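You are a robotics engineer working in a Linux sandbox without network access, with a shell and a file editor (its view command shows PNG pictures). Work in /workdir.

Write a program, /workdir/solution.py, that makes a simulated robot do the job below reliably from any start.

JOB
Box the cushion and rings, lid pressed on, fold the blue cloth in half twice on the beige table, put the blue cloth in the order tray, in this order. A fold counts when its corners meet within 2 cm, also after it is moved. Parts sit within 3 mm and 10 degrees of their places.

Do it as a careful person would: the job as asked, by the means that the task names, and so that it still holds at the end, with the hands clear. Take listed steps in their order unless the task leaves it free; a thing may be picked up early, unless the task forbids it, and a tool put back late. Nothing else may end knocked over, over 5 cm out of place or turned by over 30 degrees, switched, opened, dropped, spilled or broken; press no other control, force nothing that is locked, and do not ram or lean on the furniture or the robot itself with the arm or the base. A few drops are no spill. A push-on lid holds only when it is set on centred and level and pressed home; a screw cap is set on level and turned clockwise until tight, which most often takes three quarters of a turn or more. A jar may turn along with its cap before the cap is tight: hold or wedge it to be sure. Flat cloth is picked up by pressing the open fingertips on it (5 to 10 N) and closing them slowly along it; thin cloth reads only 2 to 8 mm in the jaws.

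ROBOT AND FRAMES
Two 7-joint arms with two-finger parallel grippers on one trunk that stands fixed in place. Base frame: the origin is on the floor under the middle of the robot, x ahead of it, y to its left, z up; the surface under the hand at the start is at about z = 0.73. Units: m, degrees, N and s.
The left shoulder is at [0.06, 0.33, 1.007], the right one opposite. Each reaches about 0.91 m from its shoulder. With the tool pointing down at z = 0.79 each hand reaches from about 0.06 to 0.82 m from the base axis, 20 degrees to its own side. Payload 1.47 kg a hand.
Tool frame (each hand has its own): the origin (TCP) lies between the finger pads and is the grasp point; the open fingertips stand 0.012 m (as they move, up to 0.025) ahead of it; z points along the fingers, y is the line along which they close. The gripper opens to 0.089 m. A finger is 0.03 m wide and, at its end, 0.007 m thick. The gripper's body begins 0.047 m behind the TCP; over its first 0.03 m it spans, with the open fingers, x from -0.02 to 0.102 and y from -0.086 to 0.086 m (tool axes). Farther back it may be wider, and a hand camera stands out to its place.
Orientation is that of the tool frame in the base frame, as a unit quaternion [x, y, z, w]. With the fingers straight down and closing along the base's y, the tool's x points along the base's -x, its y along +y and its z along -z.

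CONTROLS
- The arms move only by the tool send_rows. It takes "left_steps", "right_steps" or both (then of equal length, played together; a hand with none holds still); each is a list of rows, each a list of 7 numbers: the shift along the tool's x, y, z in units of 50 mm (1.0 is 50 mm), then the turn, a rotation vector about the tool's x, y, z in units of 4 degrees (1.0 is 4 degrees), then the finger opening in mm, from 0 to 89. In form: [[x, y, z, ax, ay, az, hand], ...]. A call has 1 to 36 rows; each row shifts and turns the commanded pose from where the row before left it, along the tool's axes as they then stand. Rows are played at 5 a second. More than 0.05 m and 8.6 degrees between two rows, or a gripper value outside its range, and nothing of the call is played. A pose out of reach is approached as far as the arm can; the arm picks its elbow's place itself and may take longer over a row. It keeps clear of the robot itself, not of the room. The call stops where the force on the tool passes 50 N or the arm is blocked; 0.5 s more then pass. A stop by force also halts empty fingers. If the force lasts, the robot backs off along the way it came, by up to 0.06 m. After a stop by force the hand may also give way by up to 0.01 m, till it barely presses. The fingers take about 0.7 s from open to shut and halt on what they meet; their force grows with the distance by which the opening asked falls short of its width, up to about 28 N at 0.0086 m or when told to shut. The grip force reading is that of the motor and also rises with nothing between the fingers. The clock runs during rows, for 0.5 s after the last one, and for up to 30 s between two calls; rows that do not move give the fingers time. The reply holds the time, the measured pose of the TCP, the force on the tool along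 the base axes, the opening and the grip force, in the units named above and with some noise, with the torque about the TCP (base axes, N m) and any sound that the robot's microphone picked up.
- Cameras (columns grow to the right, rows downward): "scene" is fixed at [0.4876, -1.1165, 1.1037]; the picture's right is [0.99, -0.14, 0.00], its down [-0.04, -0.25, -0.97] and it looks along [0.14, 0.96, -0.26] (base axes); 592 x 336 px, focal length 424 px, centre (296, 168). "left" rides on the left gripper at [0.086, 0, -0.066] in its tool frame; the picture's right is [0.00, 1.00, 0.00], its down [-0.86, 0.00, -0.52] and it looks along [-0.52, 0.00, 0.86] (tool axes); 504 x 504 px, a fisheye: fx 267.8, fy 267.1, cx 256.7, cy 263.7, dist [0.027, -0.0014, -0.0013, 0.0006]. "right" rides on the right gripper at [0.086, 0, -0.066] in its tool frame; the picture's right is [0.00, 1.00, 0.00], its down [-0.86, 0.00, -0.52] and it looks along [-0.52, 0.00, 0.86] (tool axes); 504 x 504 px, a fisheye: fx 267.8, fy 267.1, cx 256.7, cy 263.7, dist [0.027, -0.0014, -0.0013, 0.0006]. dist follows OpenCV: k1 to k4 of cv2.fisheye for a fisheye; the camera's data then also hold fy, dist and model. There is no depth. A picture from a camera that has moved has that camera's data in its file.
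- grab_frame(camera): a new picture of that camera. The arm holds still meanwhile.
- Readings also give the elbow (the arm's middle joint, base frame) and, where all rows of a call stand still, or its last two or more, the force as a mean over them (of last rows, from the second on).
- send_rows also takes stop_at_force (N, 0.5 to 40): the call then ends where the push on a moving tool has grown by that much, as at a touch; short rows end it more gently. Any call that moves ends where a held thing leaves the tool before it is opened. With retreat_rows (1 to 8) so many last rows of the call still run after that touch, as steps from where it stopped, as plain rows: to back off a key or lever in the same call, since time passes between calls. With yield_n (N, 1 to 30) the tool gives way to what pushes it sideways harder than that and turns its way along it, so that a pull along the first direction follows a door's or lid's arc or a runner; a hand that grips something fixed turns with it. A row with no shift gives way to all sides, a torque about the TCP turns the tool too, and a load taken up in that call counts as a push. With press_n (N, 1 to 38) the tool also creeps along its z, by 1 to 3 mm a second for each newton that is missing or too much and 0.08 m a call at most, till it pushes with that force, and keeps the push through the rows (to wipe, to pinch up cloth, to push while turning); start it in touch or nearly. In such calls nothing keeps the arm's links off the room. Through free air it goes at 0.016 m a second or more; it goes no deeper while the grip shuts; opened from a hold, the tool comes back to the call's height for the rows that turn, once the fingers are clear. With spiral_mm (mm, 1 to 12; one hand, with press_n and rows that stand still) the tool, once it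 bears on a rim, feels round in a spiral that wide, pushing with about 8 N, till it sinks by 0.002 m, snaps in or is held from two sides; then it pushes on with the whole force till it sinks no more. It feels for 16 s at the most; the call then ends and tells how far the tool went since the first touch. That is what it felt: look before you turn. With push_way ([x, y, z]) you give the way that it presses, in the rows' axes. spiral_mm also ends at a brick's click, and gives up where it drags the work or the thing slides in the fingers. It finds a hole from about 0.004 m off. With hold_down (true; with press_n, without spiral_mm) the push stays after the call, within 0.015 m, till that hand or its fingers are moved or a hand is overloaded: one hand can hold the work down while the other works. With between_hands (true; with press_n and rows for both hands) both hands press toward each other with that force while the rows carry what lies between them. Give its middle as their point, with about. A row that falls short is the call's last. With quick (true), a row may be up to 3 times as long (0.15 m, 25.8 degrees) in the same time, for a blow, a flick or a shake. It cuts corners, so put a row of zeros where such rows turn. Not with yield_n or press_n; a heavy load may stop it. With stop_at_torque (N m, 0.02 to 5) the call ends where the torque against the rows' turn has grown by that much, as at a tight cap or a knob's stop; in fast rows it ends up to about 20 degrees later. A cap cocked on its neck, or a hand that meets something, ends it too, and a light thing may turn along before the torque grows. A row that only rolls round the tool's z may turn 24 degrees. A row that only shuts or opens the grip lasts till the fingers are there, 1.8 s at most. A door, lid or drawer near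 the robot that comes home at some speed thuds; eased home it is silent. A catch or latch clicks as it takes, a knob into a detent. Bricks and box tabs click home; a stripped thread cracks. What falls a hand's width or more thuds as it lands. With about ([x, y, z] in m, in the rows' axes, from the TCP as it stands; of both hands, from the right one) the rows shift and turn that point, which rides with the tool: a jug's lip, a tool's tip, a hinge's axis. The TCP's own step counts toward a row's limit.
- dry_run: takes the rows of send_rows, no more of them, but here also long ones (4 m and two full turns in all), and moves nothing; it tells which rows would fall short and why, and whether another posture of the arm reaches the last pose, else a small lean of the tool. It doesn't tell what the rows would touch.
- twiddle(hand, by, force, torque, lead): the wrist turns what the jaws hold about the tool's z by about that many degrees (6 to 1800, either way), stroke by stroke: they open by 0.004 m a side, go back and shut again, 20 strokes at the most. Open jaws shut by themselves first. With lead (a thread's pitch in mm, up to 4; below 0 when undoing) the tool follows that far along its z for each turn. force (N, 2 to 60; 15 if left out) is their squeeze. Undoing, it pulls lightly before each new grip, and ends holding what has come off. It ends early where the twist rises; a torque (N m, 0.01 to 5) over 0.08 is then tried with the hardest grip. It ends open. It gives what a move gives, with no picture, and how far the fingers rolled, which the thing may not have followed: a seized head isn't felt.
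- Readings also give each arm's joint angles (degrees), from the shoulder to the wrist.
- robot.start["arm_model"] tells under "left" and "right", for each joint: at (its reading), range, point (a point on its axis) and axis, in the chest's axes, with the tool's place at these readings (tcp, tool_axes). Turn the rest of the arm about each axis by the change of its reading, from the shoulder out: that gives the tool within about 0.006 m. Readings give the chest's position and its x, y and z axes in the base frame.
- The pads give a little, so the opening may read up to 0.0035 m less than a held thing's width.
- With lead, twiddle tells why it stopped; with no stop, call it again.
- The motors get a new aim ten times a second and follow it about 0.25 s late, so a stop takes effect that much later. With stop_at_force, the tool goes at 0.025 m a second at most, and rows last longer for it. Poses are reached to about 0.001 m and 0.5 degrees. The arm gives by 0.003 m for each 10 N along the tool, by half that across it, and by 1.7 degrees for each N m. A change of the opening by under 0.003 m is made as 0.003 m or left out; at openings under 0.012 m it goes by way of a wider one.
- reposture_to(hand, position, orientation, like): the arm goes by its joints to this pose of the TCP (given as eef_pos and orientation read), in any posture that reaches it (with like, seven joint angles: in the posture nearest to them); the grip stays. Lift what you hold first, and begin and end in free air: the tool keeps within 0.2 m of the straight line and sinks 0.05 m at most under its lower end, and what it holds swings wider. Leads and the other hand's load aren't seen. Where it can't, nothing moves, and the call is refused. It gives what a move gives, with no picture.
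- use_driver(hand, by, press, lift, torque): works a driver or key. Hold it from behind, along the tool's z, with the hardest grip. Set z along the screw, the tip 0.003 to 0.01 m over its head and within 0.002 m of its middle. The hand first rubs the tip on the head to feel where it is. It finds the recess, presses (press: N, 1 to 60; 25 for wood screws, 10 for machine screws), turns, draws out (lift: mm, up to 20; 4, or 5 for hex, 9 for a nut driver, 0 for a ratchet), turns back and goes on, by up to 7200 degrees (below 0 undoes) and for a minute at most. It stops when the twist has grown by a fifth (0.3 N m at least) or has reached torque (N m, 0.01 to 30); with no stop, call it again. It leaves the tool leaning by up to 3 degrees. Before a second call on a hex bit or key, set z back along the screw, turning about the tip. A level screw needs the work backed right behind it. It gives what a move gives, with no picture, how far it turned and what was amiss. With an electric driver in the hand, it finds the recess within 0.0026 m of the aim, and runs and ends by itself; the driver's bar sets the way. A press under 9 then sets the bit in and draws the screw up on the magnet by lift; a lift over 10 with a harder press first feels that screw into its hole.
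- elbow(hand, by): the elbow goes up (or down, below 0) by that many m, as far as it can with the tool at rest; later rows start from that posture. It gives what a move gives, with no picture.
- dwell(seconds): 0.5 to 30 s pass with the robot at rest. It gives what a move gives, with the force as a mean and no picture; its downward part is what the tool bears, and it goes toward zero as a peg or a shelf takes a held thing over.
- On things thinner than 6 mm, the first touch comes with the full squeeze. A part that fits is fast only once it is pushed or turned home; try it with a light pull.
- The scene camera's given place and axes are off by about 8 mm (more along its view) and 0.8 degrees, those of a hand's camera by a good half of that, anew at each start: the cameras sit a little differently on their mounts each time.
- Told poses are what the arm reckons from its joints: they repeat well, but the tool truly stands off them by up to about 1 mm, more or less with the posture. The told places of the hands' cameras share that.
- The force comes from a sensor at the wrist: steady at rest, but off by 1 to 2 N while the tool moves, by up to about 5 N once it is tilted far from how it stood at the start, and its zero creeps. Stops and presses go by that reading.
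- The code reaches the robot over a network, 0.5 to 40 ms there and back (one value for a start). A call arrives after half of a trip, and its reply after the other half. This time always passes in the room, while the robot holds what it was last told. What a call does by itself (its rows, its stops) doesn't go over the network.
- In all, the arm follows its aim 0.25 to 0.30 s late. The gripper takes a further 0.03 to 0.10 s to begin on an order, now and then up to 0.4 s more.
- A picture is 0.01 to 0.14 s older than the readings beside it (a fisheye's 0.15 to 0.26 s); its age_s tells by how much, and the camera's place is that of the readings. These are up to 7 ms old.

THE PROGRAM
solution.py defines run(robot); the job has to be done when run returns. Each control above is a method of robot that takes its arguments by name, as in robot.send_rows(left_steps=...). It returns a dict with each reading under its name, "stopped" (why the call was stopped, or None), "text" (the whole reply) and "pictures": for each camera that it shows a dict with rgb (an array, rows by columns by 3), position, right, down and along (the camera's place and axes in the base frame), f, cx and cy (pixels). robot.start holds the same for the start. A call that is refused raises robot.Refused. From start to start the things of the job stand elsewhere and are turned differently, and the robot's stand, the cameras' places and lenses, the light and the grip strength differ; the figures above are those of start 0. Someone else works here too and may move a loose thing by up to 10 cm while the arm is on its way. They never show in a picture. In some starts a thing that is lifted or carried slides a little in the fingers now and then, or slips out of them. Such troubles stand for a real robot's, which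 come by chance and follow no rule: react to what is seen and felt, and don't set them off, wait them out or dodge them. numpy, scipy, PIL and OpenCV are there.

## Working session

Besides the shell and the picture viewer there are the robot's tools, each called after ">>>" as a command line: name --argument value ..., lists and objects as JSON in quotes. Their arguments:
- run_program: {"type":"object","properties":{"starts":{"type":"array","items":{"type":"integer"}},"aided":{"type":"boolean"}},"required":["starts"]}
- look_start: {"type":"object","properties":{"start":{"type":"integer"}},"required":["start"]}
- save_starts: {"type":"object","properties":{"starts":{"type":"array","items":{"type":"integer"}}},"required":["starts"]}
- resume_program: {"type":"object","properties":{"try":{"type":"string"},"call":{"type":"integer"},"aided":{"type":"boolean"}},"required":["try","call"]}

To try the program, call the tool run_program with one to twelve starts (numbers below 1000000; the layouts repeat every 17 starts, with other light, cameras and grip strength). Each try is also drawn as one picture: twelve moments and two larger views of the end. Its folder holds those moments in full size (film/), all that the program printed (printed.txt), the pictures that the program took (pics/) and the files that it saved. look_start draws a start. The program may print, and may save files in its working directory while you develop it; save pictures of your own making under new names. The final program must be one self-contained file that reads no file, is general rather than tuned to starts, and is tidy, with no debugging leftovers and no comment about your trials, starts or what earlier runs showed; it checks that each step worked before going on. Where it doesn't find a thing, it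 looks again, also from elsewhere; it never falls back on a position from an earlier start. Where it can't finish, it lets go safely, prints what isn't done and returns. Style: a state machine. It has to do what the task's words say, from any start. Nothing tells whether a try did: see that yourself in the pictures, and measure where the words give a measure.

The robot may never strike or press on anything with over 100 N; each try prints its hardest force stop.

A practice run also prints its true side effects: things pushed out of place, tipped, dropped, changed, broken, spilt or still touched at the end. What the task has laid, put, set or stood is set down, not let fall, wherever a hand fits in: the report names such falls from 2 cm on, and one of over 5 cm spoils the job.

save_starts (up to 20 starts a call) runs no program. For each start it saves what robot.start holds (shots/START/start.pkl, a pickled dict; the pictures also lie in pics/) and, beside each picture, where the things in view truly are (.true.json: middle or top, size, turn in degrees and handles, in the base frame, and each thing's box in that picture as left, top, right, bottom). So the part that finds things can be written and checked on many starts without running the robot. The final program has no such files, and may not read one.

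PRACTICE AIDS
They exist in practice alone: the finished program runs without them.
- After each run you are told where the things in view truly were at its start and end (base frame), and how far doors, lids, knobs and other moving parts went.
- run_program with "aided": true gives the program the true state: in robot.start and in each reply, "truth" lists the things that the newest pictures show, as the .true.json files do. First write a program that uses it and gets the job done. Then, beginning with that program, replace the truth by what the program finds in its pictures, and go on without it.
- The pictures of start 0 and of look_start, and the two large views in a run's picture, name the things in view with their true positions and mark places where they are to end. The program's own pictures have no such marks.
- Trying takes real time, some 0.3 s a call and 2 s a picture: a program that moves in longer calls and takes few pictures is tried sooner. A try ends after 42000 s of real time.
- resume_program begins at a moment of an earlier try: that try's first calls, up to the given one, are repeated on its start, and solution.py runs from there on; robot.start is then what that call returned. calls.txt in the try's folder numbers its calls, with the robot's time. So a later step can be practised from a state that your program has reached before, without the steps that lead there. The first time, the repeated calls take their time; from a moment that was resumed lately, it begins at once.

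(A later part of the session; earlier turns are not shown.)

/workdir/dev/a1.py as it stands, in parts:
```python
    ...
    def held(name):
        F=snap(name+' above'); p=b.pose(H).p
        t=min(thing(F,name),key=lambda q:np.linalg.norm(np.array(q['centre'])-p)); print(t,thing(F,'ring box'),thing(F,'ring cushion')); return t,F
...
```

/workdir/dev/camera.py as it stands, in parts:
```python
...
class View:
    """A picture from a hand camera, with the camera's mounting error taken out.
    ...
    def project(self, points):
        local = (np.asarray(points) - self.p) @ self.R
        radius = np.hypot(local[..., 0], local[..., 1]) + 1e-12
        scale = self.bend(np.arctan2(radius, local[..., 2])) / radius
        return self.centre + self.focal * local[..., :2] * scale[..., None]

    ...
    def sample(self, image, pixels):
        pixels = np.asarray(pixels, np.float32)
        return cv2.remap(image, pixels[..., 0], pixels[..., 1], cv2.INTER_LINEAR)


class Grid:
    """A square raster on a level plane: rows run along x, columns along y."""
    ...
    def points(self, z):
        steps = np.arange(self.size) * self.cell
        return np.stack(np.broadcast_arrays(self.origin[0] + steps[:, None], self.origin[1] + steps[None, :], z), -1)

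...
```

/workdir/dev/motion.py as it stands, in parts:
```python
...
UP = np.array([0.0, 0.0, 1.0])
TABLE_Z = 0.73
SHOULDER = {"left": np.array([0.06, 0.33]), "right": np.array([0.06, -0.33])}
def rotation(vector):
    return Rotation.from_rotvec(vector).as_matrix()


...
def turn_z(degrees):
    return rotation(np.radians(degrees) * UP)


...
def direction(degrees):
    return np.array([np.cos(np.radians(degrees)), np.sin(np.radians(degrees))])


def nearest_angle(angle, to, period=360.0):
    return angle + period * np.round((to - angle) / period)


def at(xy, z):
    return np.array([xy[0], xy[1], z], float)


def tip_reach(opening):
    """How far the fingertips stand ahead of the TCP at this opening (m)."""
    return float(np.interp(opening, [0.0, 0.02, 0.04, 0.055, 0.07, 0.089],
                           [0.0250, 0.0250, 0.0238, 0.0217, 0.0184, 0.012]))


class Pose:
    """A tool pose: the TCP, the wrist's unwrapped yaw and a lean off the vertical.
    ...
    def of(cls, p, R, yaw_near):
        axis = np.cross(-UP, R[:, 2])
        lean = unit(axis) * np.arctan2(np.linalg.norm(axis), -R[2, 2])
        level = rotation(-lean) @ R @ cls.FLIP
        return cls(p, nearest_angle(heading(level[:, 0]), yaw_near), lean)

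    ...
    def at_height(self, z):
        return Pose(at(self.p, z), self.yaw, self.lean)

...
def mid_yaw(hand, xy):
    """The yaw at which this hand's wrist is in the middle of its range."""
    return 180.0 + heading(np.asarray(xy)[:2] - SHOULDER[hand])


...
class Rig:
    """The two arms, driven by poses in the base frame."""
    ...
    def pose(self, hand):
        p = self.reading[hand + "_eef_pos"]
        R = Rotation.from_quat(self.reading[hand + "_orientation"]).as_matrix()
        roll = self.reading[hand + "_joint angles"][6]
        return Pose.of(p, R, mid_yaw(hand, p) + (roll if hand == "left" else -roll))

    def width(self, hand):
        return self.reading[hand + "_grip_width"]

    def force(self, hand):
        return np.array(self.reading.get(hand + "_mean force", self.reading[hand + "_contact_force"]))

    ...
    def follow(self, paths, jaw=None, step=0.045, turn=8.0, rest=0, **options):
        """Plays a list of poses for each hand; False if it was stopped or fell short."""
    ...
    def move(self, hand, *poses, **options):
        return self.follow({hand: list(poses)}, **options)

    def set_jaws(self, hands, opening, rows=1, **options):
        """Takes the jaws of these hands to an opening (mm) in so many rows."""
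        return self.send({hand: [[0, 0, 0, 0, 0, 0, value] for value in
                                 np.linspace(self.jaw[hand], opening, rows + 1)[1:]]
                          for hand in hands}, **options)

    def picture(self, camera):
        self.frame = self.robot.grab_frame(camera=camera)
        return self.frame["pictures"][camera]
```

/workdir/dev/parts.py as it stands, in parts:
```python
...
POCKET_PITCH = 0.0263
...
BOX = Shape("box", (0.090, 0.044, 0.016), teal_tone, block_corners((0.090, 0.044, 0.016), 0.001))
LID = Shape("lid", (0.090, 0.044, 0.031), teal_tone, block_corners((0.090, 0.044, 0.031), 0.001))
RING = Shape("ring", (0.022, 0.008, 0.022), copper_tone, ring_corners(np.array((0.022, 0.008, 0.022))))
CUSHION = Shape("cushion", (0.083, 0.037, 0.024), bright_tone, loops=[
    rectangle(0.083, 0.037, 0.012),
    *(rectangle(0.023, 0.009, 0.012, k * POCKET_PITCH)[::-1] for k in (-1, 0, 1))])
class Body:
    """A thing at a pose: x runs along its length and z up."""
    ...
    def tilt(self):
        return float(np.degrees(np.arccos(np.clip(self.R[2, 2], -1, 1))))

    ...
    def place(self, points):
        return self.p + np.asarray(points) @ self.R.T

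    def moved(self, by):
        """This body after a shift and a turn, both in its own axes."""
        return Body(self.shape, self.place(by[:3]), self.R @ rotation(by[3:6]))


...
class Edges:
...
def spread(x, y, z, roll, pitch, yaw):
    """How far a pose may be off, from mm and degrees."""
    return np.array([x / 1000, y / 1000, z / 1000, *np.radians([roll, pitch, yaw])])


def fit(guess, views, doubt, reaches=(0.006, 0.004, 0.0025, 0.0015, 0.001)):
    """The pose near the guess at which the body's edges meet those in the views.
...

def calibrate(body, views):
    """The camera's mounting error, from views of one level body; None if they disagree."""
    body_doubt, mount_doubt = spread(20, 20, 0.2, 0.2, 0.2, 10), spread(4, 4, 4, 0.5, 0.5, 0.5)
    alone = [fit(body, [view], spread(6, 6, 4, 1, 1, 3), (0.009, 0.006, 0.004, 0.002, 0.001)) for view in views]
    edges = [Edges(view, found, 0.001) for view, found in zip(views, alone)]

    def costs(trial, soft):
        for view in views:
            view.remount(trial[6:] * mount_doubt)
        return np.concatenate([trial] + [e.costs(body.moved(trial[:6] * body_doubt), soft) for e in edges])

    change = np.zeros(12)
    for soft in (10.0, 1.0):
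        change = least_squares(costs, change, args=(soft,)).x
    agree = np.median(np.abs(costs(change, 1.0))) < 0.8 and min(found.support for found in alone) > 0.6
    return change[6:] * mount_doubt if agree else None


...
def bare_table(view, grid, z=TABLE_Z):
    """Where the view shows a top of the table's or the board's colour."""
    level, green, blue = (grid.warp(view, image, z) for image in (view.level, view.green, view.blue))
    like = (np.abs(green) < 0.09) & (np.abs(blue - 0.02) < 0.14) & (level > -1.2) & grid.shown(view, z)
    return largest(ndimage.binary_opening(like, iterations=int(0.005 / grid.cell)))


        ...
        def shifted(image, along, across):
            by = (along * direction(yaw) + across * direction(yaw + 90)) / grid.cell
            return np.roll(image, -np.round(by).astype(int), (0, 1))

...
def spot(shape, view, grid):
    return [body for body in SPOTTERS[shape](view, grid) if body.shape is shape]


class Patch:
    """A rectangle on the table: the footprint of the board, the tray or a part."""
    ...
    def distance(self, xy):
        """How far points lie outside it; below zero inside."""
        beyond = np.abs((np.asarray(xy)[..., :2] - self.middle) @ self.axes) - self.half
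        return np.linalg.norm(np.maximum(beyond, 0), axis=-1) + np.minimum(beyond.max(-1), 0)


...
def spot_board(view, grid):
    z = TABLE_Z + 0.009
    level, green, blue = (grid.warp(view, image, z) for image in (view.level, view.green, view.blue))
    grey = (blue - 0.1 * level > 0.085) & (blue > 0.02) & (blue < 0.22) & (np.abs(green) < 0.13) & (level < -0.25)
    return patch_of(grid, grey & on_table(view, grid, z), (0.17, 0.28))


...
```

```bash
cd /workdir && cat > dev/cell.py <<'EOF'


# --------------------------------------------------------------------------
# The work cell: the arms, the right hand's camera and what stands fixed
# --------------------------------------------------------------------------

class Trouble(Exception):
    """A step did not work; the state machine decides what comes next."""


class Cell:
    TRAVEL_Z = TABLE_Z + 0.105
    PARK = {"left": Pose((0.40, 0.34, 1.03), 180), "right": Pose((0.42, -0.33, 1.03), 180)}

    def __init__(self, robot):
        self.rig = Rig(robot)
        self.mount = np.zeros(6)
        self.board = None
        self.tray = None

    def look(self):
        return View(self.rig.picture("right"), self.mount)

    def travel(self, hand, goal, jaw=None):
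        """Goes up to a safe height, across, and down to the goal."""
        now = self.rig.pose(hand)
        path = [now.at_height(self.TRAVEL_Z)] if now.p[2] < self.TRAVEL_Z - 0.003 else []
        path += [goal.at_height(self.TRAVEL_Z)] if goal.p[2] < self.TRAVEL_Z else []
        if not self.rig.move(hand, *path, goal, jaw=jaw, rest=2):
            raise Trouble(f"the {hand} hand did not get to its place")

    def look_from(self, pose):
        self.travel("right", pose)
        return self.look()
EOF
cat > dev/boxing.py <<'EOF'


# --------------------------------------------------------------------------
# Boxing the cushion and the rings
# --------------------------------------------------------------------------

class Fit:
    """How a part is gripped and how it goes into or onto the box.

    grip: how far the fingertips reach down its sides; seat: its middle over
    the box's middle; depth: how far it goes in; corner: the corner of its
    mating outline; tilt: the pitch and roll at which that corner is entered
    first, by sink; over: it goes over its mate, not into it; force: the push.
    """

    def __init__(self, grip, seat=0.0, depth=0.0, corner=(0, 0), tilt=(0, 0), sink=0.0, over=False, force=0.0):
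        self.grip, self.seat, self.depth, self.corner = grip, seat, depth, corner
        self.tilt, self.sink, self.over, self.force = tilt, sink, over, force


FITS = {
    BOX: Fit(0.010),
    CUSHION: Fit(0.009, 0.008, 0.012, (0.0415, 0.0185), (4, 9), 0.003, False, 12),
    RING: Fit(0.009, 0.020, 0.011, (0.0, 0.004), (0, 24), 0.0018, False, 8),
    LID: Fit(0.016, 0.0235, 0.012, (0.042, 0.019), (4, 9), 0.003, True, 25),
}


def facing(body, way):
    """The same body, end for end if need be, with its x axis that way."""
    return body if body.R[:, 0] @ way >= 0 else Body(body.shape, body.p, body.R @ turn_z(180), body.support)


class Boxing:
    """The right hand's work on the box, the cushion, the rings and the lid."""

    HAND = "right"
    LOOKOUTS = [Pose((0.42, -0.33, 1.03), 180), Pose((0.50, -0.12, 1.03), 180), Pose((0.30, -0.12, 0.98), 180),
                Pose((0.58, -0.30, 0.98), 180), Pose((0.30, -0.38, 0.98), 180), Pose((0.50, 0.06, 1.00), 180)]

    def __init__(self, cell):
        self.cell, self.rig = cell, cell.rig
        self.known = {shape: [] for shape in FITS}
        self.box = None
        self.has_cushion = False
        self.calibrated = False
        self.station = None

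    # ---- finding ----

    def in_box(self, body):
        return self.has_cushion and Patch(self.box.p, 0.083, 0.016, self.box.yaw).distance(body.p) < 0.003

    def note(self, view):
        """Takes what a view from high up shows as the places where to look for the things."""
        grid = Grid(view.p, 0.36, 0.0015)
        for shape in FITS:
            found = [body for body in spot(shape, view, grid) if shape is not RING or not self.in_box(body)]
            self.known[shape] = found + [old for old in self.known[shape]
                                         if all(np.linalg.norm(old.p - new.p) > 0.03 for new in found)]

    def above(self, body, z=TABLE_Z + 0.11):
        """The pose from which the camera looks down on a body."""
        middle = mid_yaw(self.HAND, body.p)
        yaw = middle if body.shape is RING else nearest_angle(body.yaw, middle, 180)
        return Pose(at(body.p[:2] + 0.075 * direction(yaw), z), yaw)

    def measure(self, shape, view, near):
        """The exact pose of the thing of this shape that the view shows nearest to a place."""
        found = [body for body in spot(shape, view, Grid(near, 0.13, 0.001))
                 if shape is not RING or not self.in_box(body)]
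        if not found:
            return None, 0.0
        guess = min(found, key=lambda body: np.linalg.norm(body.p[:2] - near[:2]))
        doubt = spread(4, 4, 5, 3, 0.1, 20) if shape is RING else spread(8, 8, 5, 8, 8, 10)
        best = fit(guess, [view], doubt)
        for slide in (0.012, -0.012, 0.024, -0.024):
            if best.support < 0.8 and shape is not RING:
                best = max(best, fit(guess.moved(np.array([slide, 0, 0, 0, 0, 0])), [view], doubt),
                           key=lambda body: body.support)
        return best, np.linalg.norm(guess.p[:2] - view.p[:2])

    def locate(self, shape):
        """Finds a thing from close above; where it is not in its place, looks for it from high up."""
        lookouts = iter(self.LOOKOUTS)
        for _ in range(14):
            if not self.known[shape]:
                lookout = next(lookouts, None)
                if lookout is None:
                    break
                self.note(self.cell.look_from(lookout))
                continue
            guess = self.known[shape].pop(0)
            view = self.cell.look_from(self.above(guess))
            body, aside = self.measure(shape, view, guess.p)
            if body and aside > 0.045:
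                self.known[shape].insert(0, body)
            elif body and body.support > 0.5:
                return body, view
        raise Trouble(f"the {shape.name} was not found")

    def find_box(self, view=None):
        """The box's pose: from the view if it is still in its place, else by looking for it."""
        shape, rise = (CUSHION, FITS[CUSHION].seat) if self.has_cushion else (BOX, 0.0)
        body = Body(shape, self.box.p + rise * UP, self.box.R)
        if view:
            body = fit(body, [view], spread(5, 5, 1, 1, 1, 4))
        if body.support < 0.7:
            self.known[shape] = [body]
            body, view = self.locate(shape)
        self.box = Body(BOX, body.place((0, 0, -rise)), body.R)
        return view

    def free_place(self, view):
        """A bare, level place near the board with room for the fingers, away from the cloth's side."""
        grid = Grid(view.p, 0.36, 0.003)
        xy = grid.points(TABLE_Z)[..., :2]
        free = bare_table(view, grid) & (self.cell.board.distance(xy) > 0.005)
        for body in self.known[CUSHION] + self.known[RING] + self.known[LID]:
            free &= Patch(body.p, *body.shape.size[:2], body.yaw).distance(xy) > 0.008
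        room = ndimage.minimum_filter(ndimage.distance_transform_edt(free) * grid.cell, (int(0.05 / grid.cell), 1))
        reach = np.linalg.norm(xy - SHOULDER[self.HAND], axis=2)
        worth = np.minimum(room, 0.065) - 0.3 * np.maximum(0, reach - 0.56) \
            - 0.3 * np.maximum(0, 0.35 - reach) - 0.25 * np.maximum(0, xy[..., 1] - self.cell.board.middle[1] + 0.05)
        worth[(room < 0.04) | (reach > 0.66)] = -1
        best = np.unravel_index(np.argmax(worth), worth.shape)
        return worth[best], xy[best]

    # ---- handling ----

    def grasp_pose(self, body):
        shape = body.shape
        tip = shape.size[2] / 2 - FITS[shape].grip + tip_reach(shape.size[1])
        if shape is RING:
            return Pose(body.p + tip * UP, nearest_angle(body.yaw, mid_yaw(self.HAND, body.p), 180))
        body = facing(body, at(direction(mid_yaw(self.HAND, body.p)), 0))
        return Pose.of(body.place((0, 0, tip)), body.R @ Pose.FLIP, mid_yaw(self.HAND, body.p))

    def pick(self, body, first_view):
        """Takes a thing by its sides after a last look at it; gives its pose in the tool's frame."""
        rig, shape = self.rig, body.shape
        grasp = self.grasp_pose(body)
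        opening = 1000 * shape.size[1] + (18 if self.calibrated else 22)
        self.cell.travel(self.HAND, grasp.shifted(-0.03 * grasp.R[:, 2]), jaw=opening)
        view = self.cell.look()
        turns = (3, 0.1, 4) if shape is RING else (4, 4, 3)
        if self.calibrated:
            body = fit(body, [first_view, view], spread(3, 3, 6, *turns))
        body = fit(body, [view], spread(3, 3, 0.3 if self.calibrated else 4, *turns))
        self.known[shape].insert(0, body)
        if body.support < 0.5:
            raise Trouble(f"the {shape.name} is no longer in its place")
        grasp = self.grasp_pose(body)
        rig.move(self.HAND, grasp.shifted(-0.018 * grasp.R[:, 2]), step=0.01, rest=1)
        rig.move(self.HAND, grasp, step=0.005, stop_at_force=4)
        if np.linalg.norm(rig.pose(self.HAND).p - grasp.p) > FITS[shape].grip - 0.004:
            raise Trouble(f"the fingers met something beside the {shape.name}")
        rig.shut(self.HAND)
        self.check_hold(shape)
        self.known[shape].pop(0)
        tool = rig.pose(self.HAND)
        p = tool.R.T @ (body.p - tool.p)
        return Body(shape, (p[0], 0, p[2]), np.diag([1.0, -1.0, -1.0]))

    def check_hold(self, shape):
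        if abs(self.rig.width(self.HAND) - shape.size[1]) > 0.003:
            raise Trouble(f"the {shape.name} is not between the fingers")

    def see_held(self, held, view):
        """Measures how a thing sits in the fingers now; gives its pose in the base frame."""
        self.check_hold(held.shape)
        tool = self.rig.pose(self.HAND)
        guess = Body(held.shape, tool.p + tool.R @ held.p, tool.R @ held.R)
        aside = 0.5 if self.calibrated else 4
        doubt = spread(4, aside, 1.5, 0.3, 0.1, 0.3) if held.shape is RING else spread(5, aside, 4, 0.5, 6, 0.5)
        body = fit(guess, [view], doubt)
        if body.support < 0.45:
            raise Trouble(f"the {held.shape.name} is not seen in the fingers")
        return body

    def carrier(self, body):
        """A function that gives the tool's pose for any pose of the body now held."""
        tool = self.rig.pose(self.HAND)

        def holding(goal):
            turn = goal.R @ body.R.T
            return Pose.of(goal.p + turn @ (tool.p - body.p), turn @ tool.R, tool.yaw)

        return holding

    def let_go(self, shape):
        self.rig.set_jaws([self.HAND], 1000 * shape.size[1] + 12, 2)
        self.rig.move(self.HAND, self.rig.pose(self.HAND).shifted(0.03 * UP), step=0.015)

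    def set_down(self, held, xy):
        """Stands the held thing on the table, level and lengthwise ahead."""
        shape = held.shape
        body = self.see_held(held, self.cell.look_from(Pose(at(xy, TABLE_Z + 0.08), 180)))
        holding = self.carrier(body)
        goal = facing(Body(shape, at(xy, TABLE_Z + shape.size[2] / 2), np.eye(3)), body.R[:, 0])
        self.rig.move(self.HAND, holding(goal).shifted(0.014 * UP), step=0.015)
        self.rig.move(self.HAND, holding(goal).shifted(-0.012 * UP), step=0.003, stop_at_force=4)
        if not self.rig.stopped:
            raise Trouble(f"the {shape.name} did not meet the table")
        self.rig.set_jaws([self.HAND], 0, 3, press_n=6)
        self.let_go(shape)
        return goal

    def sink(self, seated):
        """Lowers the held part towards its seat till it touches; gives how far short it is."""
        self.rig.move(self.HAND, self.rig.pose(self.HAND).at_height(seated.p[2] - 0.002), step=0.002, stop_at_force=3)
        return self.rig.pose(self.HAND).p[2] - seated.p[2]

    def enter_by_corner(self, holding, on_rim):
        """Dips one corner past the rim, pushes the light box flush with it and levels the part."""
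        how = FITS[on_rim.shape]
        corner = np.array([*how.corner, -on_rim.shape.size[2] / 2])
        way = np.sign([*how.corner, 0]) * (-1 if how.over else 1)

        def stage(push, sink, pitch, roll):
            R = on_rim.R @ rotation(np.radians([0, pitch * how.tilt[0], 0])) \
                @ rotation(np.radians([-roll * how.tilt[1], 0, 0]))
            return holding(Body(on_rim.shape, on_rim.place(corner + push * way - sink * UP) - R @ corner, R))

        self.rig.move(self.HAND, stage(0, -0.005, 0, 0), stage(-0.0025, -0.005, 0.5, 0.5),
                      stage(-0.0025, -0.003, 1, 1), step=0.005, turn=5, rest=1)
        path = [stage(-0.0025, how.sink, 1, 1), stage(0.002, how.sink, 1, 1), stage(0.0025, how.sink, 0, 1)]
        path += [stage(0.0025 + 0.0015 * share, how.sink, 0, 1 - share) for share in (0.25, 0.5, 0.75, 1)]
        self.rig.move(self.HAND, *path, step=0.002, turn=3, stop_at_force=8, rest=1)

    def insert(self, held, pick_place=lambda view: 0.0):
        """Takes the held part to its seat in the box and presses it home."""
        rig, shape, how = self.rig, held.shape, FITS[held.shape]
        for _ in range(3):
            view = self.find_box(self.cell.look_from(self.above(self.box)))
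            body = self.see_held(held, view)
            holding = self.carrier(body)
            self.box = facing(self.box, body.R[:, 0])
            seat = Body(shape, self.box.place((pick_place(view), 0, how.seat)), turn_z(self.box.yaw))
            seated = holding(seat)
            self.cell.travel(self.HAND, seated.shifted((how.depth + 0.016) * UP))
            rig.move(self.HAND, seated.shifted((how.depth + 0.005) * UP), step=0.01, rest=1)
            short = self.sink(seated)
            if short > how.depth / 2:
                rim = short if abs(short - how.depth) < 0.0025 else how.depth
                self.enter_by_corner(holding, Body(shape, seat.p + rim * UP, seat.R))
                short = self.sink(seated)
            self.check_hold(shape)
            if short < how.depth / 2:
                rig.set_jaws([self.HAND], 0, 6, press_n=how.force)
                self.let_go(shape)
                return
        raise Trouble(f"the {shape.name} does not go in")

    def empty_pockets(self, view):
        """The places along the box of the pockets that show no copper."""
        patch = np.stack(np.meshgrid(np.linspace(-0.006, 0.006, 9), np.linspace(-0.002, 0.002, 3), 0.029), -1)[:, :, 0]
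        return [x for x in (-POCKET_PITCH, 0.0, POCKET_PITCH)
                if np.median(view.sample(view.green, view.project(self.box.place(patch + (x, 0, 0))))) > -0.2]

    # ---- states ----

    def survey(self):
        self.rig.follow({hand: [pose] for hand, pose in Cell.PARK.items()}, jaw=89, rest=2)
        views = []
        for lookout in self.LOOKOUTS:
            views.append(self.cell.look_from(lookout))
            self.note(views[-1])
            self.cell.board = self.cell.board or spot_board(views[-1], Grid(views[-1].p, 0.36, 0.0015))
            if len(views) > 1 and self.cell.board and all(self.known.values()):
                worth, self.station = max((self.free_place(view) for view in views), key=lambda place: place[0])
                if worth > -0.03:
                    return "set box"
        raise Trouble("not all things were found, or no free place for the box")

    def set_box(self):
        self.box = self.set_down(self.pick(*self.locate(BOX)), self.station)
        return "calibrate"

    def calibrate(self):
        poses = [Pose(at(self.box.p[:2] + back * direction(yaw), TABLE_Z + z), yaw)
                 for yaw, back, z in ((180, 0.02, 0.09), (100, 0.08, 0.10), (180, 0.06, 0.25), (260, 0.08, 0.10))]
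        mount = calibrate(self.box, [self.cell.look_from(pose) for pose in poses])
        if mount is None:
            raise Trouble("the views of the box disagree")
        self.cell.mount, self.calibrated = mount, True
        return "cushion"

    def put_cushion(self):
        self.insert(self.pick(*self.locate(CUSHION)))
        self.has_cushion = True
        return "ring"

    def put_ring(self):
        if not self.empty_pockets(self.find_box(self.cell.look_from(self.above(self.box)))):
            return "lid"
        self.insert(self.pick(*self.locate(RING)), lambda view: self.empty_pockets(view)[0])
        return "ring"

    def put_lid(self):
        self.insert(self.pick(*self.locate(LID)))
        return "press"
EOF
python3 - <<'EOF'
s=open('/workdir/dev/motion.py').read()
s=s.replace('''    def picture(self, camera):''','''    def shut(self, hand, **options):
        """Shuts the jaws with their full force."""
        for _ in range(3):
            self.set_jaws([hand], 0, **options)
            if self.reading[hand + "_grasp_force"] > 14 or self.width(hand) < 0.001:
                return
            self.set_jaws([hand], 1000 * self.width(hand) + 4)

    def picture(self, camera):''')
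open('/workdir/dev/motion.py','w').write(s)
EOF
cat > dev/spy.py <<'EOF'


# ---- debugging (development only) ----
import sys, time, pickle, functools
T0=time.time(); SPY={'pics':[]}
NAMES={'box':'ring box','lid':'ring box lid','cushion':'ring cushion','ring':'copper ring'}
def thing(r,name): return [t for t in (r.get('truth') or []) if t['name']==name]
def vs(rig,b):
    if b is None: return 'None'
    T=thing(getattr(rig,'frame',{}),NAMES[b.shape.name]); s=f'{b.shape.name} {b.p.round(4)} yaw {b.yaw:.1f} tilt {b.tilt:.1f} sup {b.support:.2f}'
    if T:
        t=min(T,key=lambda t:np.linalg.norm(t['centre']-b.p)); s+=f" err {((b.p-t['centre'])*1000).round(1)} {(b.yaw-t['yaw']+90)%180-90:.1f} truetilt {t['tilt']}"
    return s
def spy(cls,name,after):
    f=getattr(cls,name)
    @functools.wraps(f)
    def g(self,*a,**k):
        r=f(self,*a,**k); rig=getattr(self,'rig',self); m=after(self,rig,r,*a)
        if m: print(f"{rig.reading['time']:6.1f} {name}",m)
        return r
    setattr(cls,name,g)
def _send(s,rig,r,*a):
    R=rig.reading; x={k:v for k,v in R.items() if not k.startswith(('left_','right_','chest','left joints','right joints','stops so')) and k not in('time','stopped','text','pictures','truth')}
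    st=R['stopped'] if R['stopped'] and 'as much as was asked' not in R['stopped'] else ''
    return f'{x} {st}' if x or st else None
spy(Rig,'send',_send)
def _pic(s,rig,r,*a):
    SPY['pics'].append((rig.reading['time'],a[0],r,rig.frame.get('truth'),{k:v for k,v in rig.reading.items() if k not in('pictures','truth','text')}))
spy(Rig,'picture',_pic)
spy(Rig,'shut',lambda s,rig,r,h:f"w {rig.width(h)} F {rig.reading[h+'_grasp_force']}")
spy(Boxing,'measure',lambda s,rig,r,*a:vs(rig,r[0]))
spy(Boxing,'see_held',lambda s,rig,r,*a:vs(rig,r)+f" inhand {(rig.pose('right').R.T@(r.p-rig.pose('right').p)*1000).round(1)} was {(a[0].p*1000).round(1)}")
spy(Boxing,'find_box',lambda s,rig,r,*a:vs(rig,s.box))
spy(Boxing,'sink',lambda s,rig,r,*a:f"short {r*1000:.1f} off {((rig.pose('right').p-a[0].p)[:2]*1000).round(1)} stop {rig.stopped}")
spy(Boxing,'enter_by_corner',lambda s,rig,r,*a:f"stop {rig.stopped} F {rig.force('right')}")
spy(Boxing,'empty_pockets',lambda s,rig,r,*a:str(r))
spy(Boxing,'free_place',lambda s,rig,r,*a:str(r))
spy(Boxing,'calibrate',lambda s,rig,r,*a:f'{(s.cell.mount[:3]*1000).round(1)} {np.degrees(s.cell.mount[3:]).round(2)}')
EOF
cat > dev/a3.py <<'EOF'
def run(robot):
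    sys.stdout=open('log.txt','w',1)
    cell=Cell(robot); B=Boxing(cell); rig=cell.rig; H='right'
    S={'survey':B.survey,'set box':B.set_box,'calibrate':B.calibrate,'cushion':B.put_cushion,'ring':B.put_ring,'lid':B.put_lid}
    st='survey'
    try:
        while st in S:
            print('STATE',st); st=S[st]()
        cell.look(); print(thing(rig.frame,'ring box lid'))
        p=B.box.p
        rig.move(H,Pose(at(p,0.812),180),jaw=24,rest=1); rig.move(H,Pose(at(p,0.79),180),step=0.002,stop_at_force=3); print('touch',rig.pose(H).p)
        for f in (15,25,38,38):
            rig.set_jaws([H],24,7,press_n=f); print('press',f,rig.pose(H).p,rig.force(H))
        rig.move(H,rig.pose(H).shifted(0.03*UP),step=0.01); rig.move(H,rig.pose(H),jaw=64,rest=2); cell.look(); t=thing(rig.frame,'ring box lid')[0]; print(t)
        rig.move(H,Pose(at(t['centre'],0.785),180),step=0.01); rig.shut(H); rig.move(H,rig.pose(H).shifted(0.01*UP),step=0.005,rest=2); cell.look(); print(thing(rig.frame,'ring box lid'),thing(rig.frame,'ring box'))
        rig.move(H,rig.pose(H).shifted(-0.014*UP),step=0.002,stop_at_force=4); B.let_go(LID)
    except Trouble as e: print('TROUBLE',e)
    pickle.dump(SPY['pics'],open('spy.pkl','wb'))
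EOF
cat > build.sh <<'EOF'
#!/bin/bash
cd /workdir/dev; cat motion.py camera.py parts.py cell.py boxing.py "$@" > ../solution.py; python3 -m py_compile ../solution.py
EOF
chmod +x build.sh; ./build.sh spy.py a3.py
```

```text
(no output)
```

>>> run_program --starts '[0,14,8,16]' --aided true

```text
start 0: the program ran to its end; ended at 49 s after 35 calls; force stops 0; side effects: none; picture: runs/013_start0/film.png
truly, at the start (base frame, m): ring box middle [0.346, -0.172, 0.746], turned 132.0 degrees; ring cushion middle [0.556, -0.238, 0.742], turned -166.0 degrees; copper ring middle [0.394, -0.297, 0.75], turned -97.0 degrees; copper ring middle [0.593, -0.387, 0.741], turned 5.0 degrees; copper ring middle [0.251, -0.288, 0.741], turned -143.0 degrees; ring box lid middle [0.422, -0.386, 0.754], turned 14.0 degrees; blue cloth middle [0.414, 0.066, 0.751], its own corners [[0.482, 0.007, 0.731], [0.414, 0.086, 0.731], [0.319, 0.152, 0.731], [0.475, 0.034, 0.736]], 18% lying open; beige table top [0.596, 0.052, 0.73], turned 90.0 degrees; order tray top [0.431, 0.35, 0.734], turned -103.0 degrees; grey work board middle [0.366, -0.298, 0.737], turned -90.0 degrees; order tray middle [0.431, 0.35, 0.744], turned -103.0 degrees
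truly, at the end (base frame, m): ring box middle [0.515, -0.483, 0.738], turned -180.0 degrees; ring cushion middle [0.512, -0.325, 0.742], turned -171.0 degrees; copper ring middle [0.394, -0.297, 0.75], turned -97.0 degrees; copper ring middle [0.593, -0.387, 0.741], turned 5.0 degrees; copper ring middle [0.251, -0.288, 0.741], turned -143.0 degrees; ring box lid middle [0.422, -0.386, 0.754], turned 14.0 degrees; blue cloth middle [0.414, 0.066, 0.751], its own corners [[0.482, 0.007, 0.731], [0.414, 0.086, 0.731], [0.319, 0.152, 0.731], [0.475, 0.034, 0.736]], 18% lying open; beige table top [0.596, 0.052, 0.73], turned 90.0 degrees; order tray top [0.431, 0.35, 0.734], turned -103.0 degrees; grey work board middle [0.366, -0.298, 0.737], turned -90.0 degrees; order tray middle [0.431, 0.35, 0.744], turned -103.0 degrees; purple bead middle [0.574, -0.338, 0.521], turned -90.0 degrees; copper cube middle [0.636, -0.338, 0.521], turned -90.0 degrees; black work board middle [0.636, -0.243, 0.516], turned -90.0 degrees

start 14: the program ran to its end; ended at 209 s after 140 calls; force stops 0; side effects: ring lid is still touched; picture: runs/013_start14/film.png
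truly, at the start (base frame, m): ring box middle [0.43, 0.023, 0.738], turned -92.0 degrees; ring cushion middle [0.624, -0.26, 0.742], turned -126.0 degrees; copper ring middle [0.419, -0.231, 0.75], turned 83.0 degrees; copper ring middle [0.426, -0.147, 0.75], turned -30.0 degrees; copper ring middle [0.278, -0.159, 0.741], turned 119.0 degrees; ring box lid middle [0.501, -0.113, 0.754], turned 41.0 degrees; blue cloth middle [0.441, 0.179, 0.747], its own corners [[0.476, 0.059, 0.737], [0.443, 0.174, 0.731], [0.326, 0.285, 0.731], [0.511, 0.195, 0.731]], 31% lying open; beige table top [0.646, 0.152, 0.73], turned 90.0 degrees; order tray top [0.432, 0.451, 0.734], turned -100.0 degrees; order tray middle [0.432, 0.451, 0.744], turned -100.0 degrees; grey work board middle [0.416, -0.198, 0.737], turned -90.0 degrees
truly, at the end (base frame, m): ring box middle [0.585, -0.351, 0.738], turned 177.0 degrees; ring cushion middle [0.585, -0.351, 0.746], turned 178.0 degrees; copper ring middle [0.584, -0.351, 0.758], turned -2.0 degrees; copper ring middle [0.557, -0.35, 0.758], turned -2.0 degrees; ring box lid middle [0.585, -0.353, 0.773], turned -2.0 degrees; blue cloth middle [0.441, 0.179, 0.747], its own corners [[0.473, 0.051, 0.738], [0.443, 0.174, 0.731], [0.326, 0.285, 0.731], [0.511, 0.195, 0.731]], 31% lying open; beige table top [0.646, 0.152, 0.73], turned 90.0 degrees; order tray top [0.432, 0.451, 0.734], turned -100.0 degrees; grey work board middle [0.416, -0.198, 0.737], turned -90.0 degrees; white bead middle [0.686, -0.298, 0.519], turned -90.0 degrees; order tray middle [0.432, 0.451, 0.744], turned -100.0 degrees; copper cube middle [0.686, -0.238, 0.521], turned -90.0 degrees; loop cap middle [0.758, -0.268, 0.527], turned -90.0 degrees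; black work board middle [0.686, -0.143, 0.516], turned -90.0 degrees

start 8: the program ran to its end; ended at 142 s after 102 calls; force stops 0; side effects: none; picture: runs/013_start8/film.png
truly, at the start (base frame, m): ring box middle [0.622, -0.084, 0.744], turned 16.0 degrees; ring cushion middle [0.443, -0.346, 0.742], turned 151.0 degrees; copper ring middle [0.515, -0.189, 0.75], turned 81.0 degrees; copper ring middle [0.401, -0.079, 0.75], turned -85.0 degrees; copper ring middle [0.511, -0.086, 0.75], turned 179.0 degrees; ring box lid middle [0.64, -0.166, 0.751], turned 18.0 degrees; blue cloth middle [0.474, 0.145, 0.747], its own corners [[0.54, 0.068, 0.732], [0.479, 0.16, 0.731], [0.395, 0.243, 0.731], [0.532, 0.136, 0.731]], 26% lying open; beige table top [0.696, 0.152, 0.73], turned 90.0 degrees; order tray top [0.529, 0.445, 0.734], turned -113.0 degrees; grey work board middle [0.503, -0.155, 0.737], turned -86.0 degrees; order tray middle [0.529, 0.445, 0.744], turned -113.0 degrees
truly, at the end (base frame, m): ring box middle [0.594, -0.344, 0.738], turned 0.0 degrees; ring cushion middle [0.594, -0.344, 0.746], turned 180.0 degrees; copper ring middle [0.568, -0.344, 0.758], turned 0.0 degrees; copper ring middle [0.621, -0.344, 0.758], turned 180.0 degrees; copper ring middle [0.595, -0.344, 0.758], turned 179.0 degrees; ring box lid middle [0.709, -0.228, 0.745], turned 20.0 degrees; blue cloth middle [0.474, 0.145, 0.747], its own corners [[0.54, 0.068, 0.732], [0.479, 0.16, 0.731], [0.395, 0.243, 0.731], [0.532, 0.136, 0.731]], 26% lying open; beige table top [0.696, 0.152, 0.73], turned 90.0 degrees; order tray top [0.529, 0.445, 0.734], turned -113.0 degrees; grey work board middle [0.503, -0.155, 0.737], turned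 -86.0 degrees; black work board middle [0.736, -0.143, 0.516], turned -90.0 degrees; white bead middle [0.736, -0.298, 0.519], turned -90.0 degrees; order tray middle [0.529, 0.445, 0.744], turned -113.0 degrees

start 16: the program ran to its end; ended at 18 s after 12 calls; force stops 0; side effects: none; picture: runs/013_start16/film.png
truly, at the start (base frame, m): ring box middle [0.319, -0.091, 0.747], turned -8.0 degrees; ring cushion middle [0.502, -0.052, 0.75], turned 45.0 degrees; copper ring middle [0.368, -0.207, 0.75], turned -85.0 degrees; copper ring middle [0.33, -0.26, 0.75], turned 154.0 degrees; copper ring middle [0.324, -0.336, 0.741], turned -120.0 degrees; ring box lid middle [0.624, -0.234, 0.745], turned 150.0 degrees; blue cloth middle [0.414, 0.175, 0.746], its own corners [[0.485, 0.106, 0.731], [0.417, 0.185, 0.731], [0.295, 0.23, 0.731], [0.475, 0.168, 0.731]], 25% lying open; beige table top [0.646, 0.152, 0.73], turned 90.0 degrees; order tray top [0.443, 0.501, 0.734], turned -86.0 degrees; grey work board middle [0.406, -0.177, 0.737], turned -85.0 degrees; order tray middle [0.443, 0.501, 0.744], turned -86.0 degrees
truly, at the end (base frame, m): ring box middle [0.319, -0.092, 0.747], turned -8.0 degrees; ring cushion middle [0.502, -0.052, 0.75], turned 45.0 degrees; copper ring middle [0.368, -0.207, 0.75], turned -85.0 degrees; copper ring middle [0.33, -0.26, 0.75], turned 154.0 degrees; copper ring middle [0.324, -0.336, 0.741], turned -120.0 degrees; ring box lid middle [0.624, -0.234, 0.745], turned 150.0 degrees; blue cloth middle [0.414, 0.175, 0.746], its own corners [[0.485, 0.106, 0.731], [0.417, 0.185, 0.731], [0.295, 0.23, 0.731], [0.475, 0.168, 0.731]], 25% lying open; beige table top [0.646, 0.152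, 0.73], turned 90.0 degrees; order tray top [0.443, 0.501, 0.734], turned -86.0 degrees; grey work board middle [0.406, -0.177, 0.737], turned -85.0 degrees; order tray middle [0.443, 0.501, 0.744], turned -86.0 degrees; brass cube middle [0.624, -0.298, 0.521], turned -90.0 degrees
```

```bash
cd /workdir && for s in 0 16; do echo == $s; tail -7 runs/013_start$s/log.txt | cut -c1-220; done; echo == 14; cut -c1-230 runs/013_start14/log.txt | grep -v -e empty_p -e free_pl; echo == 8; tail -12 runs/013_start8/log.txt | cut -c1-200
```

```text
== 0
STATE calibrate
  38.9 calibrate [ 2.3 -5.4  1.1] [ 0.05  0.51 -0.19]
STATE cushion
  41.9 measure cushion [ 0.5564 -0.2377  0.7419] yaw 13.7 tilt 0.5 sup 0.95 err [ 0.4  0.3 -0.1] -0.3 truetilt 0
  47.8 shut w 0.0369 F 27.4
  49.4 send {'stopped in row 7 (right hand)': 'the held thing left the tool; the commanded pose is now the measured one'} stopped in row 7 (right hand): the held thing left the tool; the commanded pose is now the measure
TROUBLE the right hand did not get to its place
== 16
STATE survey
   9.2 free_place (np.float64(0.065), array([ 0.5693, -0.351 ]))
   9.2 free_place (np.float64(0.065), array([ 0.5507, -0.3569]))
STATE set box
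  12.3 measure box [ 0.3217 -0.0922  0.7559] yaw -8.2 tilt 0.4 sup 1.00 err [ 2.7 -1.2  8.9] -0.2 truetilt 0
  18.2 shut w 0.0 F 23.3
TROUBLE the box is not between the fingers
== 14
STATE survey
STATE set box
  13.0 measure box [0.4312 0.0225 0.7304] yaw 87.9 tilt 1.0 sup 1.00 err [ 1.2 -0.5 -7.6] -0.1 truetilt 0
  19.1 shut w 0.0432 F 27.0
  23.0 see_held box [ 0.5769 -0.3584  0.7832] yaw 0.0 tilt 2.4 sup 0.82 err [-2.1 -1.4 -7.8] 0.0 truetilt 1 inhand [-1.   1.5 24.3] was [-1.1  0.  23.4]
  26.7 send {'stopped in row 9 (right hand)': "the force on the tool changed by as much as was asked; the commanded pose now lies on the row's line, as far along as the tool got"} 
STATE calibrate
  42.5 calibrate [-2.4  2.8 -6.8] [0.09 0.4  0.26]
STATE cushion
  44.6 measure cushion [ 0.6243 -0.2594  0.7421] yaw 53.9 tilt 1.0 sup 0.98 err [0.3 0.6 0.1] -0.1 truetilt 0
  50.3 shut w 0.0372 F 28.0
  53.1 find_box box [ 0.582  -0.3541  0.7376] yaw -0.2 tilt 0.1 sup 0.00 err [ 1.   0.9 -0.4] -0.2 truetilt 0
  53.1 see_held cushion [ 0.5047 -0.3548  0.8128] yaw 0.5 tilt 1.1 sup 0.71 err [-0.3  1.2 -0.2] -0.5 truetilt 2 inhand [ 0.1 -0.2 27.6] was [ 0.6  0.  27.4]
  57.4 send {'stopped in row 5 (right hand)': "the force on the tool changed by as much as was asked; the commanded pose now lies on the row's line, as far along as the tool got"} 
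  57.4 sink short 12.6 off [ 0.3 -0.4] stop True
  62.2 enter_by_corner stop False F [-0.4  0.3  0.1]
  64.1 send {'stopped in row 6 (right hand)': "the force on the tool changed by as much as was asked; the commanded pose now lies on the row's line, as far along as the tool got"} 
  64.1 sink short 1.3 off [4.  4.1] stop True
STATE ring
  70.1 find_box box [ 0.5878 -0.3504  0.7384] yaw -0.5 tilt 0.3 sup 0.00 err [0.8 0.6 0.4] 0.5 truetilt 0
  72.3 measure ring [ 0.4264 -0.1464  0.7476] yaw -30.4 tilt 0.7 sup 1.00 err [ 0.4  0.6 -2.4] -0.4 truetilt 0
  78.7 shut w 0.008 F 27.6
  81.0 find_box box [ 0.5882 -0.3499  0.7386] yaw -0.6 tilt 0.3 sup 0.00 err [1.2 1.1 0.6] 0.4 truetilt 0
  81.0 see_held ring [ 0.5125 -0.3496  0.8122] yaw -0.8 tilt 0.2 sup 0.79 err [0.5 0.4 0.2] 0.2 truetilt 0 inhand [-0.9 -0.1 28. ] was [-0.1  0.  27.5]
  85.5 send {'stopped in row 6 (right hand)': "the force on the tool changed by as much as was asked; the commanded pose now lies on the row's line, as far along as the tool got"} 
  85.5 sink short 10.3 off [-0.2  0.5] stop True
  91.5 enter_by_corner stop False F [-0.1 -0.2  0.2]
  92.7 send {'stopped in row 3 (right hand)': "the force on the tool changed by as much as was asked; the commanded pose now lies on the row's line, as far along as the tool got"} 
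  92.7 sink short 6.4 off [0.1 4. ] stop True
  94.3 find_box box [ 0.5872 -0.3468  0.7384] yaw -2.7 tilt 0.2 sup 0.00 err [1.2 0.2 0.4] 0.3 truetilt 0
  94.3 see_held ring [ 0.5121 -0.3489  0.8117] yaw -0.4 tilt 0.3 sup 0.89 err [ 0.1  0.1 -0.3] 0.6 truetilt 0 inhand [-1.2  0.1 28.7] was [-0.1  0.  27.5]
  99.4 sink short -1.1 off [ 0.1 -0.4] stop False
STATE ring
 105.2 find_box box [ 0.5886 -0.3465  0.7383] yaw -3.1 tilt 0.3 sup 0.00 err [1.6 0.5 0.3] -0.1 truetilt 0
 107.2 measure ring [ 0.4193 -0.2305  0.748 ] yaw 82.9 tilt 1.1 sup 1.00 err [ 0.3  0.5 -2. ] -0.1 truetilt 0
 113.6 shut w 0.008 F 28.0
 117.1 find_box box [ 0.5888 -0.3465  0.7381] yaw -3.1 tilt 0.3 sup 0.00 err [1.8 0.5 0.1] -0.1 truetilt 0
 117.1 see_held ring [ 0.5132 -0.3427  0.8131] yaw -3.3 tilt 0.1 sup 0.87 err [1.2 0.3 0.1] -0.3 truetilt 2 inhand [-0.2 -0.2 27.1] was [-0.   0.  26.8]
 122.7 send {'stopped in row 10 (right hand)': "the force on the tool changed by as much as was asked; the commanded pose now lies on the row's line, as far along as the tool got"} 
 122.7 sink short 0.2 off [-0.4 -0.4] stop True
STATE ring
 128.5 find_box box [ 0.589  -0.3465  0.738 ] yaw -3.1 tilt 0.3 sup 0.00 err [ 1.   0.5 -0. ] -0.1 truetilt 0
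 131.1 measure ring [ 0.2785 -0.1575  0.7417] yaw 119.7 tilt 0.8 sup 1.00 err [0.5 1.5 0.7] 0.7 truetilt 0
 138.2 shut w 0.008 F 28.3
 142.8 find_box box [ 0.5891 -0.3463  0.7383] yaw -3.1 tilt 0.4 sup 0.00 err [1.1 0.7 0.3] -0.1 truetilt 0
 142.8 see_held ring [ 0.5132 -0.3428  0.8116] yaw -2.9 tilt 0.2 sup 0.89 err [ 0.2  1.2 -0.4] 0.1 truetilt 2 inhand [-0.6 -0.2 27.9] was [ 0.   0.  27.6]
 147.5 send {'stopped in row 6 (right hand)': "the force on the tool changed by as much as was asked; the commanded pose now lies on the row's line, as far along as the tool got"} 
 147.5 sink short 9.8 off [ 0.8 -0.5] stop True
 153.7 enter_by_corner stop False F [0.  0.  0.2]
 155.7 send {'stopped in row 6 (right hand)': "the force on the tool changed by as much as was asked; the commanded pose now lies on the row's line, as far along as the tool got"} 
 155.7 sink short -0.6 off [0.8 4.3] stop True
STATE ring
 161.7 find_box box [ 0.5913 -0.3431  0.7385] yaw -1.6 tilt 0.4 sup 0.00 err [1.3 0.9 0.5] 0.4 truetilt 0
STATE lid
 163.9 measure lid [ 0.5015 -0.1123  0.7545] yaw 40.6 tilt 1.0 sup 1.00 err [0.5 0.7 0.5] -0.4 truetilt 0
 169.6 shut w 0.0432 F 27.3
 172.1 find_box box [ 0.5913 -0.3434  0.7384] yaw -1.7 tilt 0.6 sup 0.00 err [1.3 0.6 0.4] 0.3 truetilt 0
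 172.1 see_held lid [ 0.5184 -0.3407  0.8168] yaw -1.4 tilt 0.9 sup 0.88 err [ 0.4  0.3 -0.2] -0.4 truetilt 1 inhand [ 1.2  0.  23.7] was [ 0.5  0.  23.3]
 176.5 send {'stopped in row 5 (right hand)': "the force on the tool changed by as much as was asked; the commanded pose now lies on the row's line, as far along as the tool got"} 
 176.5 sink short 12.0 off [-0.2  0.5] stop True
 182.6 enter_by_corner stop False F [0.3 0.6 5.3]
 183.6 send {'stopped in row 3 (right hand)': "the force on the tool changed by as much as was asked; the commanded pose now lies on the row's line, as far along as the tool got"} 
 183.6 sink short 11.5 off [-3.4 -4. ] stop True
 185.2 find_box box [ 0.5889 -0.3457  0.7385] yaw -1.8 tilt 0.6 sup 0.00 err [-0.1  0.3  0.5] 0.2 truetilt 0
 185.2 see_held lid [ 0.5165 -0.3412  0.8166] yaw -1.8 tilt 0.4 sup 0.90 err [0.5 0.8 0.6] 0.2 truetilt 1 inhand [ 1.2 -0.2 22.8] was [ 0.5  0.  23.3]
 189.5 send {'stopped in row 5 (right hand)': "the force on the tool changed by as much as was asked; the commanded pose now lies on the row's line, as far along as the tool got"} 
 189.5 sink short 11.8 off [-0.7 -0.2] stop True
 194.9 send {'stopped in row 15 (right hand)': "the force on the tool changed by as much as was asked; the commanded pose now lies on the row's line, as far along as the tool got"} 
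 194.9 enter_by_corner stop True F [-0.2 -0.4 -0.2]
 195.9 send {'stopped in row 2 (right hand)': "the force on the tool changed by as much as was asked; the commanded pose now lies on the row's line, as far along as the tool got"} 
 195.9 sink short 12.8 off [-1.   1.3] stop True
 197.5 find_box box [ 0.5885 -0.3484  0.7385] yaw -2.0 tilt 0.7 sup 0.00 err [1.5 0.6 0.5] -0.0 truetilt 0
 197.5 see_held lid [ 0.5147 -0.3424  0.8175] yaw -1.8 tilt 0.7 sup 0.90 err [0.7 0.6 0.5] 0.2 truetilt 1 inhand [ 1.  -0.5 22.7] was [ 0.5  0.  23.3]
 201.9 send {'stopped in row 5 (right hand)': "the force on the tool changed by as much as was asked; the commanded pose now lies on the row's line, as far along as the tool got"} 
 201.9 sink short 12.1 off [0.6 0.6] stop True
 208.2 enter_by_corner stop False F [-0.6  1.7  5.3]
 209.2 send {'stopped in row 2 (right hand)': "the force on the tool changed by as much as was asked; the commanded pose now lies on the row's line, as far along as the tool got"} 
 209.2 sink short 11.6 off [-3.8 -3.5] stop True
TROUBLE the lid does not go in
== 8
 122.9 shut w 0.008 F 28.2
 126.7 find_box box [ 0.5931 -0.3436  0.7381] yaw -0.3 tilt 1.3 sup 0.00 err [0.1 0.4 0.1] -0.3 truetilt 0
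 126.7 see_held ring [ 0.5175 -0.3439  0.8145] yaw -0.1 tilt 0.3 sup 0.89 err [-0.5  0.1  0.5] -0.1 truetilt 3 inhand [-0.8  0.1 27.1] was [-0.4  0.  26.4]
 126.7 empty_pockets [0.0263]
 132.5 send {'stopped in row 10 (right hand)': "the force on the tool changed by as much as was asked; the commanded pose now lies on the row's line, as far along as the tool got"} 
 132.5 sink short 0.4 off [0.6 0.5] stop True
STATE ring
 138.7 find_box box [ 0.5943 -0.344   0.7387] yaw -0.4 tilt 1.2 sup 0.00 err [0.3 0.  0.7] -0.4 truetilt 0
 138.7 empty_pockets []
STATE lid
 140.5 measure lid [ 0.6394 -0.1661  0.7514] yaw 17.6 tilt 6.6 sup 1.00 err [-0.6 -0.1  0.4] -0.4 truetilt 6
TROUBLE the lid is no longer in its place
```

```bash
cd /workdir && grep -E " (176|182|183)\.[0-9] s" runs/013_start14/calls.txt; cat > dev/a4.py <<'EOF'
def run(robot):
    cell=Cell(robot); rig=cell.rig; H='right'; rig.jaw[H]=0
    def tr():
        cell.look(); print([(t['name'],t['centre'],t['yaw'],t['tilt'],t['foot_top_z']) for t in rig.frame['truth'] if t['name'] in('ring box','ring box lid')])
    tr()
    for f in (5,10,15,20,28,38,38):
        rig.set_jaws([H],0,6,press_n=f); print('press',f,rig.pose(H).p,rig.force(H),rig.reading['right_moment'])
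    tr()
    rig.move(H,rig.pose(H).shifted(0.025*UP),step=0.005,rest=2); tr()
EOF
./build.sh spy.py a4.py
```

```text
121 176.5 s send_rows
123 182.6 s send_rows
124 183.6 s send_rows
```

>>> resume_program --try "runs/013_start14" --call 124 --aided true

```text
start 14: the program ran to its end; ended at 198 s after 11 calls; force stops 0; side effects: ring lid is still touched; picture: runs/014_start14/film.png
truly, at the start (base frame, m): ring box middle [0.43, 0.023, 0.738], turned -92.0 degrees; ring cushion middle [0.624, -0.26, 0.742], turned -126.0 degrees; copper ring middle [0.419, -0.231, 0.75], turned 83.0 degrees; copper ring middle [0.426, -0.147, 0.75], turned -30.0 degrees; copper ring middle [0.278, -0.159, 0.741], turned 119.0 degrees; ring box lid middle [0.501, -0.113, 0.754], turned 41.0 degrees; blue cloth middle [0.441, 0.179, 0.747], its own corners [[0.476, 0.059, 0.737], [0.443, 0.174, 0.731], [0.326, 0.285, 0.731], [0.511, 0.195, 0.731]], 31% lying open; beige table top [0.646, 0.152, 0.73], turned 90.0 degrees; order tray top [0.432, 0.451, 0.734], turned -100.0 degrees; order tray middle [0.432, 0.451, 0.744], turned -100.0 degrees; grey work board middle [0.416, -0.198, 0.737], turned -90.0 degrees
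truly, at the end (base frame, m): ring box middle [0.587, -0.343, 0.738], turned 179.0 degrees; ring cushion middle [0.587, -0.342, 0.746], turned 179.0 degrees; copper ring middle [0.587, -0.342, 0.758], turned -1.0 degrees; copper ring middle [0.56, -0.342, 0.758], turned -2.0 degrees; ring box lid middle [0.587, -0.347, 0.769], turned -1.0 degrees; blue cloth middle [0.441, 0.179, 0.747], its own corners [[0.473, 0.051, 0.738], [0.443, 0.174, 0.731], [0.326, 0.285, 0.731], [0.511, 0.195, 0.731]], 31% lying open; beige table top [0.646, 0.152, 0.73], turned 90.0 degrees; order tray top [0.432, 0.451, 0.734], turned -100.0 degrees; grey work board middle [0.416, -0.198, 0.737], turned -90.0 degrees; white bead middle [0.686, -0.298, 0.519], turned -90.0 degrees; copper cube middle [0.686, -0.238, 0.521], turned -90.0 degrees; order tray middle [0.432, 0.451, 0.744], turned -100.0 degrees; loop cap middle [0.758, -0.268, 0.527], turned -90.0 degrees; black work board middle [0.686, -0.143, 0.516], turned -90.0 degrees
[('ring box', [0.589, -0.346, 0.738], 178.0, 0, [0.73, 0.746]), ('ring box lid', [0.587, -0.348, 0.774], -2.0, 1, [0.758, 0.79])]
press 5 [ 0.5866 -0.3471  0.7971] [-0.09 -0.23  4.35] [0.1, 0.19, 0.02]
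press 10 [ 0.5872 -0.3471  0.7968] [-1.31 -0.17  8.78] [0.16, 0.4, 0.04]
press 15 [ 0.5876 -0.3472  0.7964] [-3.17  0.73 14.09] [0.18, 0.46, 0.04]
press 20 [ 0.5879 -0.3471  0.7963] [-4.68  0.49 18.85] [0.15, 0.41, 0.02]
press 28 [ 0.5894 -0.3483  0.7943] [-8.13 -0.41 25.3 ] [0.44, 0.23, 0.11]
press 38 [ 0.591  -0.3505  0.7851] [-10.01  -3.02  31.14] [0.63, 0.06, 0.17]
press 38 [ 0.5931 -0.3493  0.7815] [-9.13 -3.13 34.61] [0.55, 0.21, 0.13]
[('ring box', [0.593, -0.345, 0.738], 179.0, 0, [0.729, 0.746]), ('ring box lid', [0.594, -0.349, 0.767], -1.0, 16, [0.746, 0.787])]
[('ring box', [0.587, -0.343, 0.738], 179.0, 0, [0.73, 0.746]), ('ring box lid', [0.587, -0.347, 0.769], -1.0, 15, [0.747, 0.79])]
```

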